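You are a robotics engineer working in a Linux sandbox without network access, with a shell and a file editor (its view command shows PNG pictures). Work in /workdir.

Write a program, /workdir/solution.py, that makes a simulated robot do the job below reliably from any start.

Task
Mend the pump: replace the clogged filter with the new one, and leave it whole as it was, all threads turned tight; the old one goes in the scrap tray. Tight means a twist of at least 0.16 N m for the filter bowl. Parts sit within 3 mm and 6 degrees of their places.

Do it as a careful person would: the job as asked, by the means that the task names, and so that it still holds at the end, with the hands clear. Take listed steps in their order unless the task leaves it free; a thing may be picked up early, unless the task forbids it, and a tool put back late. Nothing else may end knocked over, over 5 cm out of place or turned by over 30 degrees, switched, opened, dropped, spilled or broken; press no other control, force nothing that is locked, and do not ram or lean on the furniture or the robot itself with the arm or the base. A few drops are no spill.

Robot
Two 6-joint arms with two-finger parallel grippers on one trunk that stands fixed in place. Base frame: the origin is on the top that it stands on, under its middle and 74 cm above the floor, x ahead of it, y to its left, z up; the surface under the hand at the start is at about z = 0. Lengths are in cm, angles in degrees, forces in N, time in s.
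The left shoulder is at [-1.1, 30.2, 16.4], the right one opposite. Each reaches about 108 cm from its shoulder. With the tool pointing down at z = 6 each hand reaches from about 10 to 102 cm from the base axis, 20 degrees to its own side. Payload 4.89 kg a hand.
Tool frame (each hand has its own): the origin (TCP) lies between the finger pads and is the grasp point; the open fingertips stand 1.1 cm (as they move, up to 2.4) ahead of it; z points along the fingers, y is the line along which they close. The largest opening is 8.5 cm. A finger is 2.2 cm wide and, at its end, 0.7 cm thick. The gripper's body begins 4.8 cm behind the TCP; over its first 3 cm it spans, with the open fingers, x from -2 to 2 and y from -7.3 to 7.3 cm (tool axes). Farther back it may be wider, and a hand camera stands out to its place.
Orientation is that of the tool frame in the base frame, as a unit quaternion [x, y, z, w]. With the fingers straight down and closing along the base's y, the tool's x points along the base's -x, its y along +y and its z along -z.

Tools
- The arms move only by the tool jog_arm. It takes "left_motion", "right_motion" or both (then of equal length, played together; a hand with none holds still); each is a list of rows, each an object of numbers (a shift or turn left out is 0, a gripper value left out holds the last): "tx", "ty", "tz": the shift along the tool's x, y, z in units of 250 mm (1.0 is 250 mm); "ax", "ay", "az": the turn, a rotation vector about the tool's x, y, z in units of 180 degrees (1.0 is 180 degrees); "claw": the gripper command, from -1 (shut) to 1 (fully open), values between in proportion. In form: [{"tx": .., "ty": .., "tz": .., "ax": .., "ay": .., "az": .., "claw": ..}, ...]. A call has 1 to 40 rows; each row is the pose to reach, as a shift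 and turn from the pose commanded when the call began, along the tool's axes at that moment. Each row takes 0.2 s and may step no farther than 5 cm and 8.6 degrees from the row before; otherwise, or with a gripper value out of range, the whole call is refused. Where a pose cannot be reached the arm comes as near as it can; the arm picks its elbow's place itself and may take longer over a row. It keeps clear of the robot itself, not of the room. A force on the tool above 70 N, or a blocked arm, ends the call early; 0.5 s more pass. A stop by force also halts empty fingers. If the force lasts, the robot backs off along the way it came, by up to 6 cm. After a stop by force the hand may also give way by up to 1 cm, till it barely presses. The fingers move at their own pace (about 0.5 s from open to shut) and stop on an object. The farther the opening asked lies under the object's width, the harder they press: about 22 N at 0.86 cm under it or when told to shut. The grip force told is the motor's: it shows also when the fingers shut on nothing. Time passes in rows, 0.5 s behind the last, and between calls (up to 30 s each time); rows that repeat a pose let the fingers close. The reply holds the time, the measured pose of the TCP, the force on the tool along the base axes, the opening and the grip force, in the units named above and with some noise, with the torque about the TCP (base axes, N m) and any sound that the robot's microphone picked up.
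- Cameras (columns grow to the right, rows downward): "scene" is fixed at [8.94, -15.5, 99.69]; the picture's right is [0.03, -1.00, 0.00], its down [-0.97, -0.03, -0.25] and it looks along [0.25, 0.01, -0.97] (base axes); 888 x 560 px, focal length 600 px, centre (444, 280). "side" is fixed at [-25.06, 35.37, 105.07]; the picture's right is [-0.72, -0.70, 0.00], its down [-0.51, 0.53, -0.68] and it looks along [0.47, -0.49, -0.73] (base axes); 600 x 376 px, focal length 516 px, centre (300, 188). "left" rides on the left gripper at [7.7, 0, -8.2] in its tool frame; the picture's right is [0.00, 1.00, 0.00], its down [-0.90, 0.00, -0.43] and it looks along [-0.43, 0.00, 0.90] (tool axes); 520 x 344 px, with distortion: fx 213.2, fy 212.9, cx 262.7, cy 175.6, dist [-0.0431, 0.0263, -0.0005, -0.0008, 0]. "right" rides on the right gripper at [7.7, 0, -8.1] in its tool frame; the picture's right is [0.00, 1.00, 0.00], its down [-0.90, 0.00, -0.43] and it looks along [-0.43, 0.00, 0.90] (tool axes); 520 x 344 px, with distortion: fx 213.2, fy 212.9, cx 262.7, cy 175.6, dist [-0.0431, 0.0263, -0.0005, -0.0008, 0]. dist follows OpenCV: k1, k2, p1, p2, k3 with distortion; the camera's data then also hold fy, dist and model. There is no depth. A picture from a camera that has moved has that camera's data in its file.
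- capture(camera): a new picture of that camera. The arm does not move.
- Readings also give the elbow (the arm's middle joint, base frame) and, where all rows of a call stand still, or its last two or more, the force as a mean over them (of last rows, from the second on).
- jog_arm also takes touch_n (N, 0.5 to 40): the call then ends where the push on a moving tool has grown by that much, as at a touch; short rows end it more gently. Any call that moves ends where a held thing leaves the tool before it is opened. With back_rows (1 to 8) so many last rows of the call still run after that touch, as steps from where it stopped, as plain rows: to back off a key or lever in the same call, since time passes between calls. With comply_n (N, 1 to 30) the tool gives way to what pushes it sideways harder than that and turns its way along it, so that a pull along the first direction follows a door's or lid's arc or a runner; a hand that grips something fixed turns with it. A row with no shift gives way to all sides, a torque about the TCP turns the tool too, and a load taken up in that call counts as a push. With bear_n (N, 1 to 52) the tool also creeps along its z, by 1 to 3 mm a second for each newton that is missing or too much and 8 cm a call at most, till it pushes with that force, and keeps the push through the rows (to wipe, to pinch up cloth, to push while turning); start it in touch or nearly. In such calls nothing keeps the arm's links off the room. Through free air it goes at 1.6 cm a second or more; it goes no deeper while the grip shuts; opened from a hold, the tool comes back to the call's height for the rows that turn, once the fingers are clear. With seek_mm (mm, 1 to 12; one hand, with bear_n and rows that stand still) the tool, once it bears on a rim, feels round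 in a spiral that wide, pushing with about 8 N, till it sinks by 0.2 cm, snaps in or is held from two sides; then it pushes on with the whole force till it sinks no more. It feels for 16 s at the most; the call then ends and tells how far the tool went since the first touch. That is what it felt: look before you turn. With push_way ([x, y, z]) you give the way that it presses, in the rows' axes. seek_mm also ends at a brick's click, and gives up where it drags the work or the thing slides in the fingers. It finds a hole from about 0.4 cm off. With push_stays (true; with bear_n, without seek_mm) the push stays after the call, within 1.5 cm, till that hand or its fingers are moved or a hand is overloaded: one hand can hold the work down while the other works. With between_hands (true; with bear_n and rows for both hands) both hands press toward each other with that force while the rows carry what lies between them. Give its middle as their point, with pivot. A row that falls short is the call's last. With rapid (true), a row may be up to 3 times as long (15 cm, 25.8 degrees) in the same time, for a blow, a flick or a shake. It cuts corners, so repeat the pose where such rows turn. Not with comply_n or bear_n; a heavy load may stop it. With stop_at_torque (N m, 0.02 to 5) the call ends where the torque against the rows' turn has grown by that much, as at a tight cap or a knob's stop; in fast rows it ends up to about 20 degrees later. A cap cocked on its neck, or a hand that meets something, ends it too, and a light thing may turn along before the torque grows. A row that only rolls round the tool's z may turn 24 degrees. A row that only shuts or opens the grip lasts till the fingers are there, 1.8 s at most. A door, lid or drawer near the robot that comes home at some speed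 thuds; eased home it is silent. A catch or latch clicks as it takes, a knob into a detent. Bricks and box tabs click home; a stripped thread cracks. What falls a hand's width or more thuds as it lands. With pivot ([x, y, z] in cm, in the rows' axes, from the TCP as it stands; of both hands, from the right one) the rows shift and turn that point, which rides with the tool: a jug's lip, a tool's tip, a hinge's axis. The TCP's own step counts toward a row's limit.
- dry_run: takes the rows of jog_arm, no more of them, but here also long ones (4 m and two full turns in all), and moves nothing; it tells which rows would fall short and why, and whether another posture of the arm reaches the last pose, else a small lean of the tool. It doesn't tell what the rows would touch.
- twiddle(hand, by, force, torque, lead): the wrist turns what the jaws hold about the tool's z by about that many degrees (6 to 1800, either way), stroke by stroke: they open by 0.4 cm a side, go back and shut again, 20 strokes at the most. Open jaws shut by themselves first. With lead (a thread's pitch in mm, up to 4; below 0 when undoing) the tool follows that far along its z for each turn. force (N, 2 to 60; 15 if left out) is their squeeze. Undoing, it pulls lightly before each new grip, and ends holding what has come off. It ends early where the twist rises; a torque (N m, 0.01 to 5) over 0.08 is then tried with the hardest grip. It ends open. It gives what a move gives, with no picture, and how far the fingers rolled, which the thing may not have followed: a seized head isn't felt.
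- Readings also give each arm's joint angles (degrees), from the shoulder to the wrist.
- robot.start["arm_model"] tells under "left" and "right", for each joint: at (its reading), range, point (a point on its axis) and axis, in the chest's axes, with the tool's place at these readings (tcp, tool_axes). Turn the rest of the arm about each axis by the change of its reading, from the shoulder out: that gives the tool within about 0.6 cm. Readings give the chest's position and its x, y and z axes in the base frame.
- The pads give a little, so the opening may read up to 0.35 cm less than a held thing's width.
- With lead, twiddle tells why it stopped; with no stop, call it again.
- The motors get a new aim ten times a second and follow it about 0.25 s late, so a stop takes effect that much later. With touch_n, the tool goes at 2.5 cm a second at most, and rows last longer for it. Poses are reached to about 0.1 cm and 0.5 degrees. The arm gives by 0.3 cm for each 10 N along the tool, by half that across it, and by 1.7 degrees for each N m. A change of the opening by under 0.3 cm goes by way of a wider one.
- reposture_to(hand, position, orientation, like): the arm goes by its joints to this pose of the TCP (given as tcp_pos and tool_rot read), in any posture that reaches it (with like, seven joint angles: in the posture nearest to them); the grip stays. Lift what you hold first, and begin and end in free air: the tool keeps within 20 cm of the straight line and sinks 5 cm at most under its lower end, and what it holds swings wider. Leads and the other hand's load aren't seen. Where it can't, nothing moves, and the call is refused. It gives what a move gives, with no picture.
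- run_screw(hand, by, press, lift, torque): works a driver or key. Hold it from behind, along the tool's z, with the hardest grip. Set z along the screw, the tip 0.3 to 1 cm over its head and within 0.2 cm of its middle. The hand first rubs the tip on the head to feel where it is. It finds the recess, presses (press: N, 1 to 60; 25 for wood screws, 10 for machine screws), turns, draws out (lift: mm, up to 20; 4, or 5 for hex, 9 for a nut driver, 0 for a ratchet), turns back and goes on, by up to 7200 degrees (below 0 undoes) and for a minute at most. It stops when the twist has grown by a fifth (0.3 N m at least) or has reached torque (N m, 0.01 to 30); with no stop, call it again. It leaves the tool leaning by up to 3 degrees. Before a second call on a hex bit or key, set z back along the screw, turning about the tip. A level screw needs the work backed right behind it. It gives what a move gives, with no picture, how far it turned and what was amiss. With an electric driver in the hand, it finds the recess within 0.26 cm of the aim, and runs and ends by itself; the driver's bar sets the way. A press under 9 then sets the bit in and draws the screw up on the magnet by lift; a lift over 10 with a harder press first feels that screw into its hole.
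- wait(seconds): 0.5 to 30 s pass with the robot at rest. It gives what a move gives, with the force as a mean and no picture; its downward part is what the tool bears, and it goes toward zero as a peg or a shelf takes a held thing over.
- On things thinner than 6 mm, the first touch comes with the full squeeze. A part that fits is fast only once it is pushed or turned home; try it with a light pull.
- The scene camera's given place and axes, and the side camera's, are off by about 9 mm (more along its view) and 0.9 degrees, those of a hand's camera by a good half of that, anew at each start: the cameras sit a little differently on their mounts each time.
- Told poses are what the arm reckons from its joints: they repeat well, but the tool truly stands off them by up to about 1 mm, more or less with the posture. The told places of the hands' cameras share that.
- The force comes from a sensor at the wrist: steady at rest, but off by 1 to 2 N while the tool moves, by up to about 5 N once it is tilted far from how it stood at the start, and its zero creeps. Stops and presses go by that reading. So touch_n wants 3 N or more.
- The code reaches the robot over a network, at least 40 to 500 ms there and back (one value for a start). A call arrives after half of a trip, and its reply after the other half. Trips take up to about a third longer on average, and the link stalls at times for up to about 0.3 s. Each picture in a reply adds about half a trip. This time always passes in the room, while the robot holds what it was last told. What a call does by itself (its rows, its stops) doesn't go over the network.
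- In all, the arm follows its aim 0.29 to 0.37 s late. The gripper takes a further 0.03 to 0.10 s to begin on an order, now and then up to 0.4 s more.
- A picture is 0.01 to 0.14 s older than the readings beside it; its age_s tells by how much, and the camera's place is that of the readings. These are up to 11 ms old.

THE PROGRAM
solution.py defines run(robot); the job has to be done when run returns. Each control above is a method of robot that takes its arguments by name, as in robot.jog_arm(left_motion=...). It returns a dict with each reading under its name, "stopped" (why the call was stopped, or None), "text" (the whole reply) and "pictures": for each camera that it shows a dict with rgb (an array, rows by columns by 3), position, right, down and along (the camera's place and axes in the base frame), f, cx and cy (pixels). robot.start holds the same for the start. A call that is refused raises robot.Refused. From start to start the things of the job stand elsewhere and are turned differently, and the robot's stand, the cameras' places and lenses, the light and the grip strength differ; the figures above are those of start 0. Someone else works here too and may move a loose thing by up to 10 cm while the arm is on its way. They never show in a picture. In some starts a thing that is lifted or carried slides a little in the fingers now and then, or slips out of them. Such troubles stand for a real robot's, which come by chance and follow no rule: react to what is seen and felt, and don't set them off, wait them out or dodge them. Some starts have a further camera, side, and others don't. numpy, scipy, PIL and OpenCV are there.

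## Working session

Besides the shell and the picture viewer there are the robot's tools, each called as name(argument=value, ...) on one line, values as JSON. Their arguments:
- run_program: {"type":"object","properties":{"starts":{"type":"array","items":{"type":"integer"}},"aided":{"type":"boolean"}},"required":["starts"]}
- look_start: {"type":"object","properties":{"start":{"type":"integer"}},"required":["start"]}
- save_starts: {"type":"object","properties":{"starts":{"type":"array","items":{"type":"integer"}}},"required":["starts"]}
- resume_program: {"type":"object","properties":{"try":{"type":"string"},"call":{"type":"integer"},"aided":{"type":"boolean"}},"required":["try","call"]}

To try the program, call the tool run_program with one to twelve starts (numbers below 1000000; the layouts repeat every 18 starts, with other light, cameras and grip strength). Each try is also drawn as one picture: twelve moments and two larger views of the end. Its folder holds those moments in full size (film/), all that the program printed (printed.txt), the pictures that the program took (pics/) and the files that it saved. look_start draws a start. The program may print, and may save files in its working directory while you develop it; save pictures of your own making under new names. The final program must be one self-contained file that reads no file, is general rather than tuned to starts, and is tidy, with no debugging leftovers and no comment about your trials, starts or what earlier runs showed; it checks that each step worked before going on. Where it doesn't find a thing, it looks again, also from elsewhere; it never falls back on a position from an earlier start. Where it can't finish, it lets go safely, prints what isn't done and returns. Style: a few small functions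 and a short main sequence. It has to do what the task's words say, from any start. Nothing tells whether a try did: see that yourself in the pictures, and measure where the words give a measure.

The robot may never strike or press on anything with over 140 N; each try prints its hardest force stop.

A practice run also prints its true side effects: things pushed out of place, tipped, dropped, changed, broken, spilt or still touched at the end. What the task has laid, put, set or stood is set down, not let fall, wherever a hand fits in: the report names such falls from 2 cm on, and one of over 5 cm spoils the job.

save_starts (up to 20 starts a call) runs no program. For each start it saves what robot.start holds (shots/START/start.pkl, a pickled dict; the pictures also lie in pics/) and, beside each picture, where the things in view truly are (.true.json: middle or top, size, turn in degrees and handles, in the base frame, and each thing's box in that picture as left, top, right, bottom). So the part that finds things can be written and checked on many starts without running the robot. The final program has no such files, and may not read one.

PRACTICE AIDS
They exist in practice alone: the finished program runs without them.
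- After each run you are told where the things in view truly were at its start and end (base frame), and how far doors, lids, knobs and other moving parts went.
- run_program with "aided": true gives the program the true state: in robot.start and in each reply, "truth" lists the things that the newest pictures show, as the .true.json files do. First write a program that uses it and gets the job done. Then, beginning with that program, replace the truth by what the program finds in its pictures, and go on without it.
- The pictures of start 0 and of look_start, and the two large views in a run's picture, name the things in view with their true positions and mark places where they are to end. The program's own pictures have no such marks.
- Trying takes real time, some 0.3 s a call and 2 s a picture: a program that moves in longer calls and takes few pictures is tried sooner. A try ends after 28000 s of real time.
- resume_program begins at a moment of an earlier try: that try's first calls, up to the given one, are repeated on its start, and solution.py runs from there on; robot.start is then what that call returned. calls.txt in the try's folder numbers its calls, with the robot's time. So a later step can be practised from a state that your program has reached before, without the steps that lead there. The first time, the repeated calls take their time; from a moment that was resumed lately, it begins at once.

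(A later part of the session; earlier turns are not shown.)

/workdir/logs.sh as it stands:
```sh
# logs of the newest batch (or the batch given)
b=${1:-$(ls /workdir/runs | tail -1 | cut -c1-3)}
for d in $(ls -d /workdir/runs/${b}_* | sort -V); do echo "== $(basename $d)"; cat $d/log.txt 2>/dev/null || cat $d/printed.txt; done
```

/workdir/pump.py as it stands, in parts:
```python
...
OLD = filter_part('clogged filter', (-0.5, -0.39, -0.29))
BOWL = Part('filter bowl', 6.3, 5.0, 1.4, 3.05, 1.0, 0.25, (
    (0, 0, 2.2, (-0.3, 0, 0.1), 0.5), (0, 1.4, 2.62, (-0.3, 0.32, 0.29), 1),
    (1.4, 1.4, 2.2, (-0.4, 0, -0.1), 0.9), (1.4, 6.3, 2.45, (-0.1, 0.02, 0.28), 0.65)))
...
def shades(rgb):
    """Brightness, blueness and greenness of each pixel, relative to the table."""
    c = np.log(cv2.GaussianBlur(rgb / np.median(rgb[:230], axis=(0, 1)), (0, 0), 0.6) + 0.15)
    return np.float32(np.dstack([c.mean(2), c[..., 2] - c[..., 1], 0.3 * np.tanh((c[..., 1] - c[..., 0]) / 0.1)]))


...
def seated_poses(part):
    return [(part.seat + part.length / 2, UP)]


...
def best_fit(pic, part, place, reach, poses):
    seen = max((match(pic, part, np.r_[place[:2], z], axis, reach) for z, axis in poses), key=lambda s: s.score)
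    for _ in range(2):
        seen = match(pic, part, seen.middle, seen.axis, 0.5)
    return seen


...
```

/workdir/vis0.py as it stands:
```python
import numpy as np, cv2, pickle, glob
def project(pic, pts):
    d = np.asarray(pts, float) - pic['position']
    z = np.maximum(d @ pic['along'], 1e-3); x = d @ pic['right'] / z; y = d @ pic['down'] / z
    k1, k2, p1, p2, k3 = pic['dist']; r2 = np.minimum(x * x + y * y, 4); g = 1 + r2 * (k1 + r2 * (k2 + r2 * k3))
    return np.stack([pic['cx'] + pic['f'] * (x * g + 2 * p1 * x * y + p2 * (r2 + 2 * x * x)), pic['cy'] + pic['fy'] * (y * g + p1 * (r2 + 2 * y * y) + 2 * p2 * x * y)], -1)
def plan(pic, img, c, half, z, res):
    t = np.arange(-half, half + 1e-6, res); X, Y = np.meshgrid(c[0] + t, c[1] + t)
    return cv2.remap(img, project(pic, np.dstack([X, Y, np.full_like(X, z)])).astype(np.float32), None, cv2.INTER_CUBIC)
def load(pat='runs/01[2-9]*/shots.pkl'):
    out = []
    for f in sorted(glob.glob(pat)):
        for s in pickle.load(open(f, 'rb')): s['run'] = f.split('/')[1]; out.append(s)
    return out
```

run_program(starts=[1,2,3,5,6,13,17,10], aided=true)

```text
start 1: the program ran to its end; ended at 386 s after 154 calls; force stops 0; side effects: none; picture: runs/016_start1/film.png
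truly, at the start (base frame, cm): new filter middle [30.4, -24.3, 2.2], turned -99.0 degrees; filter bowl middle [27.5, -16.0, 6.2], turned -90.0 degrees; clogged filter middle [27.5, -16.0, 6.1], turned -90.0 degrees; pump scrap top [35.6, -37.5, 0.4], turned -108.0 degrees; leaflet middle [62.7, -12.2, 13.3], turned -90.0 degrees; safety goggles middle [64.5, -66.0, 3.7], turned -100.0 degrees; scrap tray middle [35.6, -37.5, 1.6], turned -108.0 degrees
truly, at the end (base frame, cm): new filter middle [27.5, -16.1, 6.1], turned 109.0 degrees; filter bowl middle [27.5, -16.0, 6.2], turned -31.0 degrees; clogged filter middle [35.2, -37.6, 2.6], turned -165.0 degrees; pump scrap top [35.6, -37.5, 0.4], turned -108.0 degrees; bolt middle [10.5, 4.0, 0.9], turned -98.0 degrees; scrap tray middle [35.6, -37.5, 1.6], turned -108.0 degrees; leaflet middle [62.7, -12.2, 13.3], turned -90.0 degrees

start 2: the program ran to its end; ended at 131 s after 79 calls; force stops 0; side effects: none; picture: runs/016_start2/film.png
truly, at the start (base frame, cm): new filter middle [24.7, 5.3, 2.2], turned 20.0 degrees; filter bowl middle [27.5, -16.0, 6.2], turned -90.0 degrees; clogged filter middle [27.5, -16.0, 6.1], turned -90.0 degrees; pump scrap top [15.7, -25.7, 0.4], turned -90.0 degrees; leaflet middle [62.5, -23.5, 13.3], turned -91.0 degrees; safety goggles middle [64.5, -66.0, 3.7], turned -100.0 degrees
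truly, at the end (base frame, cm): new filter middle [24.7, 5.3, 2.2], turned 20.0 degrees; filter bowl middle [27.5, -16.0, 6.2], turned -90.0 degrees; clogged filter middle [27.5, -16.0, 6.1], turned -90.0 degrees; pump scrap top [15.7, -25.7, 0.4], turned -90.0 degrees; scrap tray middle [15.7, -25.7, 1.6], turned -90.0 degrees; bolt middle [10.5, 4.0, 0.9], turned -98.0 degrees; leaflet middle [62.5, -23.5, 13.3], turned -91.0 degrees

start 3: the program ran to its end; ended at 338 s after 145 calls; force stops 0; side effects: none; picture: runs/016_start3/film.png
truly, at the start (base frame, cm): new filter middle [19.2, -23.0, 2.2], turned -71.0 degrees; filter bowl middle [27.5, -16.0, 6.2], turned -90.0 degrees; clogged filter middle [27.5, -16.0, 6.1], turned -90.0 degrees; pump scrap top [29.2, -36.0, 0.4], turned -77.0 degrees; leaflet middle [64.9, -8.7, 13.3], turned -93.0 degrees; spanner middle [6.5, -60.0, 0.4], turned -99.0 degrees; safety goggles middle [64.5, -66.0, 3.7], turned -100.0 degrees; scrap tray middle [29.2, -36.0, 1.6], turned -77.0 degrees
truly, at the end (base frame, cm): new filter middle [27.5, -16.1, 6.1], turned 172.0 degrees; filter bowl middle [27.5, -16.0, 6.2], turned 15.0 degrees; clogged filter middle [28.8, -35.8, 2.6], turned -127.0 degrees; pump scrap top [29.2, -36.0, 0.4], turned -77.0 degrees; bolt middle [10.5, 4.0, 0.9], turned -98.0 degrees; scrap tray middle [29.2, -36.0, 1.6], turned -77.0 degrees; leaflet middle [64.9, -8.7, 13.3], turned -93.0 degrees

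start 5: the program ran to its end; ended at 304 s after 141 calls; force stops 0; side effects: none; picture: runs/016_start5/film.png
truly, at the start (base frame, cm): new filter middle [23.6, -23.8, 2.2], turned -32.0 degrees; filter bowl middle [27.5, -16.0, 6.2], turned -90.0 degrees; clogged filter middle [27.5, -16.0, 6.1], turned -90.0 degrees; pump scrap top [26.6, -36.8, 0.4], turned -111.0 degrees; leaflet middle [60.5, -20.6, 13.3], turned -95.0 degrees; spanner middle [6.5, -60.0, 0.4], turned -99.0 degrees; safety goggles middle [64.5, -66.0, 3.7], turned -100.0 degrees
truly, at the end (base frame, cm): new filter middle [27.5, -16.0, 6.1], turned -9.0 degrees; filter bowl middle [27.5, -16.0, 6.2], turned 15.0 degrees; clogged filter middle [26.6, -37.1, 2.6], turned -151.0 degrees; pump scrap top [26.6, -36.8, 0.4], turned -111.0 degrees; bolt middle [10.5, 4.0, 0.9], turned -98.0 degrees; scrap tray middle [26.6, -36.8, 1.6], turned -111.0 degrees; leaflet middle [60.5, -20.6, 13.3], turned -95.0 degrees

start 6: the program ran to its end; ended at 316 s after 142 calls; force stops 0; side effects: none; picture: runs/016_start6/film.png
truly, at the start (base frame, cm): new filter middle [18.5, -10.6, 2.2], turned -126.0 degrees; filter bowl middle [27.5, -16.0, 6.2], turned -90.0 degrees; clogged filter middle [27.5, -16.0, 6.1], turned -90.0 degrees; pump scrap top [36.4, -38.9, 0.4], turned -97.0 degrees; safety goggles middle [64.5, -66.0, 3.7], turned -100.0 degrees; scrap tray middle [36.4, -38.9, 1.6], turned -97.0 degrees; leaflet middle [61.5, -24.7, 13.3], turned -92.0 degrees; bolt middle [10.5, 4.0, 0.9], turned -98.0 degrees
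truly, at the end (base frame, cm): new filter middle [27.5, -15.9, 6.1], turned 154.0 degrees; filter bowl middle [27.5, -16.0, 6.2], turned 19.0 degrees; clogged filter middle [35.7, -38.1, 2.6], turned -136.0 degrees; pump scrap top [36.4, -38.9, 0.4], turned -97.0 degrees; bolt middle [10.5, 4.0, 0.9], turned -98.0 degrees; scrap tray middle [36.4, -38.9, 1.6], turned -97.0 degrees; leaflet middle [61.5, -24.7, 13.3], turned -92.0 degrees

start 13: the program ran to its end; ended at 306 s after 220 calls; force stops 0; side effects: none; picture: runs/016_start13/film.png
truly, at the start (base frame, cm): new filter middle [27.5, 10.0, 2.2], turned 117.0 degrees; filter bowl middle [27.5, -16.0, 6.2], turned -90.0 degrees; clogged filter middle [27.5, -16.0, 6.1], turned -90.0 degrees; pump scrap top [39.4, -43.1, 0.4], turned -124.0 degrees; scrap tray middle [39.4, -43.1, 1.6], turned -124.0 degrees; leaflet middle [65.3, -21.8, 13.3], turned -91.0 degrees; safety goggles middle [64.5, -66.0, 3.7], turned -100.0 degrees
truly, at the end (base frame, cm): new filter middle [27.5, -15.9, 6.1], turned 67.0 degrees; filter bowl middle [27.5, -16.0, 6.2], turned 24.0 degrees; clogged filter middle [39.8, -43.4, 2.6], turned 176.0 degrees; pump scrap top [39.4, -43.1, 0.4], turned -124.0 degrees; bolt middle [10.5, 4.0, 0.9], turned -98.0 degrees; scrap tray middle [39.4, -43.1, 1.6], turned -124.0 degrees

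start 17: the program ran to its end; ended at 332 s after 146 calls; force stops 0; side effects: none; picture: runs/016_start17/film.png
truly, at the start (base frame, cm): new filter middle [43.3, -28.5, 2.2], turned -154.0 degrees; filter bowl middle [27.5, -16.0, 6.2], turned -90.0 degrees; clogged filter middle [27.5, -16.0, 6.1], turned -90.0 degrees; pump scrap top [24.9, -36.6, 0.4], turned -91.0 degrees; leaflet middle [61.4, -9.6, 13.3], turned -96.0 degrees; safety goggles middle [64.5, -66.0, 3.7], turned -100.0 degrees; scrap tray middle [24.9, -36.6, 1.6], turned -91.0 degrees; spanner middle [6.5, -60.0, 0.4], turned -99.0 degrees
truly, at the end (base frame, cm): new filter middle [27.5, -16.0, 6.1], turned 127.0 degrees; filter bowl middle [27.5, -16.0, 6.2], turned -49.0 degrees; clogged filter middle [24.8, -36.0, 2.6], turned -149.0 degrees; pump scrap top [24.9, -36.6, 0.4], turned -91.0 degrees; bolt middle [10.5, 4.0, 0.9], turned -98.0 degrees; scrap tray middle [24.9, -36.6, 1.6], turned -91.0 degrees; leaflet middle [61.4, -9.6, 13.3], turned -96.0 degrees

start 10: the program ran to its end; ended at 321 s after 153 calls; force stops 0; side effects: none; picture: runs/016_start10/film.png
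truly, at the start (base frame, cm): new filter middle [14.4, -14.1, 2.2], turned -171.0 degrees; filter bowl middle [27.5, -16.0, 6.2], turned -90.0 degrees; clogged filter middle [27.5, -16.0, 6.1], turned -90.0 degrees; pump scrap top [35.2, -37.3, 0.4], turned -126.0 degrees; leaflet middle [60.8, -12.7, 13.3], turned -92.0 degrees; safety goggles middle [64.5, -66.0, 3.7], turned -100.0 degrees; scrap tray middle [35.2, -37.3, 1.6], turned -126.0 degrees; bolt middle [10.5, 4.0, 0.9], turned -98.0 degrees; spanner middle [6.5, -60.0, 0.4], turned -99.0 degrees
truly, at the end (base frame, cm): new filter middle [27.5, -15.9, 6.1], turned 154.0 degrees; filter bowl middle [27.5, -16.0, 6.2], turned -46.0 degrees; clogged filter middle [34.8, -36.9, 2.6], turned 179.0 degrees; pump scrap top [35.2, -37.3, 0.4], turned -126.0 degrees; bolt middle [10.5, 4.0, 0.9], turned -98.0 degrees; scrap tray middle [35.2, -37.3, 1.6], turned -126.0 degrees; leaflet middle [60.8, -12.7, 13.3], turned -92.0 degrees
```

```bash
cd /workdir && sh logs.sh | cut -c1-260
```

```text
== 016_start1
[16 34s] centre_on_pump True axis [ 27.48 -15.82] cam [ 0.2  -0.38 -0.  ] mid -57
[20 44s] feel_top filter bowl 2.27 F [ 0.2 -0.4  0.5]
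   [45 121s] filter bowl: [27.5, -15.9, 6.9]->[27.6, -15.7, 8.2] tilt 1->4 in hand [0.0, -0.0, 1.3]->[0.1, -0.1, 1.3] open 4.84->4.84
   [51 133s] filter bowl: [30.5, 2.1, 3.3]->[30.5, 1.9, 3.2] tilt 4->0 in hand [0.0, -0.0, 1.4]->[0.2, -0.0, 1.5] open 4.84->7.04
   seek [ 27.44 -16.1    7.4  -57.13   0.1 ]  [' [-0.05, -0.17, -0.01]']
[101 232s] feel_top new filter 2.30 F [-0.4 -0.5  0.4]
   [105 239s] filter bowl: [30.5, 1.9, 3.2]->[20.9, 1.8, 3.2] tilt 0->0 in hand [-0.2, -0.2, 11.0]->[4.9, -8.2, 7.2] open 8.48->8.48
[106 239s] look filter bowl NONE near [30.5   2.15] truth [20.9, 1.8, 3.2] tilt 0
   [122 272s] filter bowl: [20.8, 1.8, 13.2]->[27.4, -15.8, 12.4] tilt 0->0 in hand [0.1, -0.0, 1.0]->[0.0, 0.0, 1.8] open 4.84->4.8
   seek [ 27.49 -16.07   8.71 -56.97   0.51]  [' [-0.03, -0.27, -0.19]']
[148 374s] screw_tight ['N-197/7.22', 'N-197/6.78', 'Y-60/6.69', 0.15, 0.19, 0.17, 0.22, 0.29, 0.32, 0.32, 0.61]
[152 383s] feel_top filter bowl 2.28 F [-0.3 -1.1  0.2]
The pump is mended.
END 385s calls 154 {'new fil': ([27.5, -16.1, 6.1], 0, 109.0), 'filter ': ([27.5, -16.0, 6.2], 0, -31.0), 'clogged': ([35.2, -37.6, 2.6], 0, -165.0), 'scrap t': ([35.6, -37.5, 1.6], 0, -108.0)}
== 016_start2
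[16 33s] centre_on_pump True axis [ 27.72 -15.96] cam [ 0.15  0.29 -0.  ] mid -57
[20 42s] feel_top filter bowl 2.27 F [-0.7  0.2 -0.5]
[24 46s] look filter bowl 0.72 ax [0. 0. 1.] err [-0.62 -0.41 -3.05] z 13.4 yaw -146
[27 48s] look filter bowl 0.68 ax [0. 0. 1.] err [-0.56 -0.41 -3.05] z 10.4 yaw -146
[30 52s] look filter bowl 0.61 ax [0. 0. 1.] err [-0.6  -0.38 -3.05] z 8.6 yaw -146
remove_bowl: the fingers missed the filter bowl
[38 65s] look filter bowl 0.67 ax [0. 0. 1.] err [-0.61 -0.43 -3.05] z 10.4 yaw -147
[41 69s] look filter bowl 0.62 ax [0. 0. 1.] err [-0.57 -0.44 -3.05] z 8.7 yaw -147
remove_bowl: the fingers missed the filter bowl
[49 82s] look filter bowl 0.69 ax [0. 0. 1.] err [-0.57 -0.42 -3.05] z 10.4 yaw -146
[52 86s] look filter bowl 0.60 ax [0. 0. 1.] err [-0.59 -0.44 -3.05] z 8.6 yaw -146
remove_bowl: the fingers missed the filter bowl
[60 99s] look filter bowl 0.69 ax [0. 0. 1.] err [-0.59 -0.4  -3.05] z 10.4 yaw -147
[63 103s] look filter bowl 0.61 ax [0. 0. 1.] err [-0.61 -0.42 -3.05] z 8.7 yaw -147
remove_bowl: the fingers missed the filter bowl
[71 116s] look filter bowl 0.68 ax [0. 0. 1.] err [-0.63 -0.43 -3.05] z 10.4 yaw -146
[74 120s] look filter bowl 0.61 ax [0. 0. 1.] err [-0.6  -0.48 -3.05] z 8.7 yaw -146
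remove_bowl: the fingers missed the filter bowl
Not done: remove_bowl, scrap_old_filter, fit_new_filter, fit_bowl, stand_back
END 130s calls 79 {'new fil': ([24.7, 5.3, 2.2], 0, 20.0), 'filter ': ([27.5, -16.0, 6.2], 0, -90.0), 'clogged': ([27.5, -16.0, 6.1], 0, -90.0), 'scrap t': ([15.7, -25.7, 1.6], 0, -90.0)}
== 016_start3
[16 34s] centre_on_pump True axis [ 27.44 -15.85] cam [ 0.22  0.42 -0.  ] mid -57
[20 43s] feel_top filter bowl 2.37 F [-0.3 -0.1 -0.6]
   seek [ 27.64 -16.4    7.58 -55.58   1.15]  ['h: [0.13, -0.4, -0.05]']
[99 220s] feel_top new filter 2.39 F [-0.9  0.3 -0.2]
[139 326s] screw_tight ['N-197/7.59', 'N-197/7.16', 'Y-60/6.87', 0.1, 0.16, 0.19, 0.22, 0.26, 0.23, 0.29, 0.31, 0.3, 0.57]
[143 335s] feel_top filter bowl 2.38 F [-0.9  0.1 -0.1]
The pump is mended.
END 337s calls 145 {'new fil': ([27.5, -16.1, 6.1], 0, 172.0), 'filter ': ([27.5, -16.0, 6.2], 0, 15.0), 'clogged': ([28.8, -35.8, 2.6], 0, -127.0), 'scrap t': ([29.2, -36.0, 1.6], 0, -77.0)}
== 016_start5
[16 33s] centre_on_pump True axis [ 27.54 -15.89] cam [ 0.24 -0.59 -0.  ] mid -57
[20 42s] feel_top filter bowl 2.36 F [0.2 0.  0. ]
[98 197s] feel_top new filter 2.37 F [0.9 0.1 0.3]
   [114 226s] filter bowl: [27.5, -15.9, 6.9]->[27.5, -16.0, 6.8] tilt 3->0 in hand [-0.0, 0.0, 1.0]->[-0.1, -0.2, 1.1] open 4.88->7.08
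[135 293s] screw_tight ['N-197/7.58', 'N-197/7.29', 'Y-60/7.03', 0.17, 0.19, 0.24, 0.27, 0.3, 0.29, 0.49]
[139 301s] feel_top filter bowl 2.38 F [ 0.2  0.5 -0.2]
The pump is mended.
END 304s calls 141 {'new fil': ([27.5, -16.0, 6.1], 0, -9.0), 'filter ': ([27.5, -16.0, 6.2], 0, 15.0), 'clogged': ([26.6, -37.1, 2.6], 0, -151.0), 'scrap t': ([26.6, -36.8, 1.6], 0, -111.0)}
== 016_start6
[16 32s] centre_on_pump True axis [ 27.67 -15.9 ] cam [0.31 0.51 0.  ] mid -57
[20 42s] feel_top filter bowl 2.31 F [ 0.   0.  -0.1]
   [44 114s] filter bowl: [27.5, -16.0, 6.6]->[27.5, -15.8, 6.9] tilt 0->4 in hand [-0.2, 0.1, 1.3]->[-0.1, 0.1, 1.2] open 4.83->4.8
   [51 129s] filter bowl: [30.7, 2.3, 3.4]->[30.6, 2.0, 3.2] tilt 6->0 in hand [-0.1, 0.0, 1.3]->[0.2, 0.0, 1.5] open 4.8->6.99
[98 203s] feel_top new filter 2.32 F [0.2 0.1 0. ]
[136 305s] screw_tight ['N-197/7.59', 'N-197/7.30', 'Y-60/6.98', 0.15, 0.15, 0.19, 0.22, 0.22, 0.29, 0.29, 0.43]
[140 314s] feel_top filter bowl 2.33 F [ 0.4 -0.2  0. ]
The pump is mended.
END 316s calls 142 {'new fil': ([27.5, -15.9, 6.1], 0, 154.0), 'filter ': ([27.5, -16.0, 6.2], 0, 19.0), 'clogged': ([35.7, -38.1, 2.6], 0, -136.0), 'scrap t': ([36.4, -38.9, 1.6], 0, -97.0)}
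== 016_start10
[16 30s] centre_on_pump True axis [ 27.6  -15.81] cam [ 0.33  0.56 -0.  ] mid -57
[20 40s] feel_top filter bowl 2.34 F [ 0.4  0.  -0.4]
[100 193s] feel_top new filter 2.35 F [ 0.1  0.4 -0.2]
   [104 198s] filter bowl: [30.5, 2.2, 3.2]->[29.3, 9.1, 3.2] tilt 0->0 in hand [0.0, -0.0, 11.0]->[6.4, 2.7, 7.3] open 8.52->8.52
[105 198s] look filter bowl NONE near [30.59  2.22] truth [29.3, 9.1, 3.2] tilt 0
[147 311s] screw_tight ['N-196/7.60', 'N-197/7.27', 'Y-52/7.08', 0.12, 0.13, 0.14, 0.22, 0.27, 0.3, 0.26, 0.32, 0.85]
[151 319s] feel_top filter bowl 2.34 F [ 0.3 -0.1 -0.1]
The pump is mended.
END 321s calls 153 {'new fil': ([27.5, -15.9, 6.1], 0, 154.0), 'filter ': ([27.5, -16.0, 6.2], 0, -46.0), 'clogged': ([34.8, -36.9, 2.6], 0, 179.0), 'scrap t': ([35.2, -37.3, 1.6], 0, -126.0)}
== 016_start13
[16 28s] centre_on_pump True axis [ 27.71 -15.91] cam [ 0.22  0.13 -0.  ] mid -57
[20 37s] feel_top filter bowl 2.34 F [0.4 0.3 0. ]
   [44 106s] filter bowl: [27.5, -16.0, 6.6]->[27.6, -15.8, 6.9] tilt 0->3 in hand [-0.3, 0.1, 1.4]->[-0.3, 0.0, 1.3] open 4.84->4.8
   [45 110s] filter bowl: [27.6, -15.8, 6.9]->[27.8, -15.4, 8.2] tilt 3->6 in hand [-0.3, 0.0, 1.3]->[-0.1, 0.0, 1.4] open 4.8->4.8
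   [51 121s] filter bowl: [38.7, 0.2, 3.4]->[38.5, -0.2, 3.2] tilt 6->0 in hand [-0.1, -0.0, 1.4]->[0.3, 0.1, 1.5] open 4.8->7.0
   [83 141s] clogged filter: [27.7, -16.0, 12.7]->[39.0, -43.0, 12.8] tilt 1->12 in hand [0.1, 0.0, 1.5]->[0.1, -0.1, 1.5] open 2.79->2.79
   [109 154s] clogged filter: [39.0, -43.3, 2.8]->[39.8, -43.4, 2.6] tilt 12->0 in hand [0.1, -0.1, 1.5]->[-0.6, -0.1, 1.9] open 2.79->4.88
[131 158s] look clogged filter 0.87 ax [0. 0. 1.] err [ 0.46  0.02 -0.4 ] z 13.4 yaw -7
[175 199s] feel_top new filter 2.35 F [ 0.2 -0.2 -1.1]
[214 296s] screw_tight ['N-197/7.61', 'N-197/7.18', 'Y-56/6.88', 0.12, 0.15, 0.2, 0.22, 0.26, 0.3, 0.3, 0.32, 1.29]
[218 304s] feel_top filter bowl 2.35 F [ 0.1  0.  -1.1]
The pump is mended.
END 306s calls 220 {'new fil': ([27.5, -15.9, 6.1], 0, 67.0), 'filter ': ([27.5, -16.0, 6.2], 0, 24.0), 'clogged': ([39.8, -43.4, 2.6], 0, 176.0), 'scrap t': ([39.4, -43.1, 1.6], 0, -124.0)}
== 016_start17
[16 32s] centre_on_pump True axis [ 27.51 -16.01] cam [0.52 0.72 0.  ] mid -57
[20 42s] feel_top filter bowl 2.43 F [-0.4  0.   0. ]
   [45 114s] filter bowl: [27.5, -15.9, 6.8]->[27.5, -15.7, 6.9] tilt 1->6 in hand [-0.2, 0.0, 1.1]->[-0.2, -0.0, 1.2] open 4.8->4.8
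   [47 117s] filter bowl: [27.5, -15.7, 6.9]->[27.5, -16.0, 6.8] tilt 6->0 in hand [-0.2, -0.0, 1.2]->[0.1, -0.1, 1.3] open 4.8->6.84
[104 224s] feel_top new filter 2.42 F [ 0.3 -0.4  0.2]
[140 320s] screw_tight ['N-197/7.64', 'N-197/7.31', 'Y-64/7.14', 0.25, 0.25, 0.27, 0.31, 0.32, 0.78]
[144 329s] feel_top filter bowl 2.41 F [ 0.2 -0.3 -0.8]
The pump is mended.
END 332s calls 146 {'new fil': ([27.5, -16.0, 6.1], 0, 127.0), 'filter ': ([27.5, -16.0, 6.2], 0, -49.0), 'clogged': ([24.8, -36.0, 2.6], 0, -149.0), 'scrap t': ([24.9, -36.6, 1.6], 0, -91.0)}
```

```bash
cd /workdir && cat > /tmp/t.py <<'E'
import sys; sys.path.insert(0,'/workdir')
import pickle,glob
from vis0 import load
from pump import *
import pump
np.set_printoptions(precision=2, suppress=True, linewidth=200)
pairs=[];olds=[]
S=load()
c=[s['pic'] for s in S if s['tag']=='collar']; pairs+=list(zip(c[0::2],c[1::2]))
c=[s['pic'] for s in S if s['tag']=='old']; olds+=list(zip(c[0::2],c[1::2]))
ims=[]
for f in sorted(glob.glob('runs/01[46]*/looks.pkl')):
    L=pickle.load(open(f,'rb')); c=[s['pic'] for s in L if s['tag']=='centre_on_pump']; pairs.append(c)
    if 'start2/' in f or 'start13' in f or 'start10' in f:
        for p in c+[[s['pic'] for s in L if s['tag']=='look'][0]]: ims.append(p['rgb'][...,::-1])
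cv2.imwrite('my/a.png',np.vstack([np.hstack(ims[i:i+3]) for i in range(0,9,3)]))
for p in pairs+olds:
    for q in p: q['shades']=shades(q['rgb'])
pickle.dump((pairs,olds),open('my/pairs.pkl','wb'))
def ev(name,part,pairs):
    R=[[best_fit(q,part,np.array([27.5,-16]),2,seated_poses(part)) for q in p] for p in pairs]
    e=np.array([(a.middle+b.middle)[:2]/2-[27.5,-16] for a,b in R]); sc=np.array([[a.score,b.score] for a,b in R])
    print(name,'mean',e.mean(0),'sd',e.std(0),'score min',sc.min(0),'med',np.median(sc,0)); return e
e=ev('bowl',BOWL,pairs); print(e.T)
e2=ev('old',OLD,olds); print(e2.T); print((e[:11]-e2).T)
E
python /tmp/t.py
```

```text
bowl mean [-0.    0.06] sd [0.12 0.08] score min [0.68 0.48] med [0.74 0.7 ]
[[-0.12 -0.14 -0.11 -0.07 -0.21 -0.1   0.16 -0.07  0.04 -0.12  0.05 -0.01 -0.02  0.1   0.21  0.01  0.22 -0.06  0.04  0.17]
 [ 0.02  0.02 -0.04 -0.04 -0.01  0.16  0.06 -0.02  0.18  0.01  0.06 -0.01  0.18  0.19  0.09 -0.01  0.04  0.15  0.1   0.1 ]]
old mean [-0.02 -0.05] sd [0.1  0.08] score min [0.69 0.75] med [0.74 0.8 ]
[[-0.12 -0.08 -0.01 -0.04 -0.15 -0.08  0.17  0.01  0.07 -0.11  0.09]
 [-0.09 -0.06 -0.13 -0.1  -0.11  0.06 -0.01 -0.13  0.14 -0.08 -0.04]]
[[ 0.01 -0.05 -0.1  -0.04 -0.06 -0.02 -0.01 -0.08 -0.02 -0.02 -0.04]
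 [ 0.12  0.08  0.09  0.06  0.1   0.1   0.07  0.11  0.04  0.09  0.1 ]]
```

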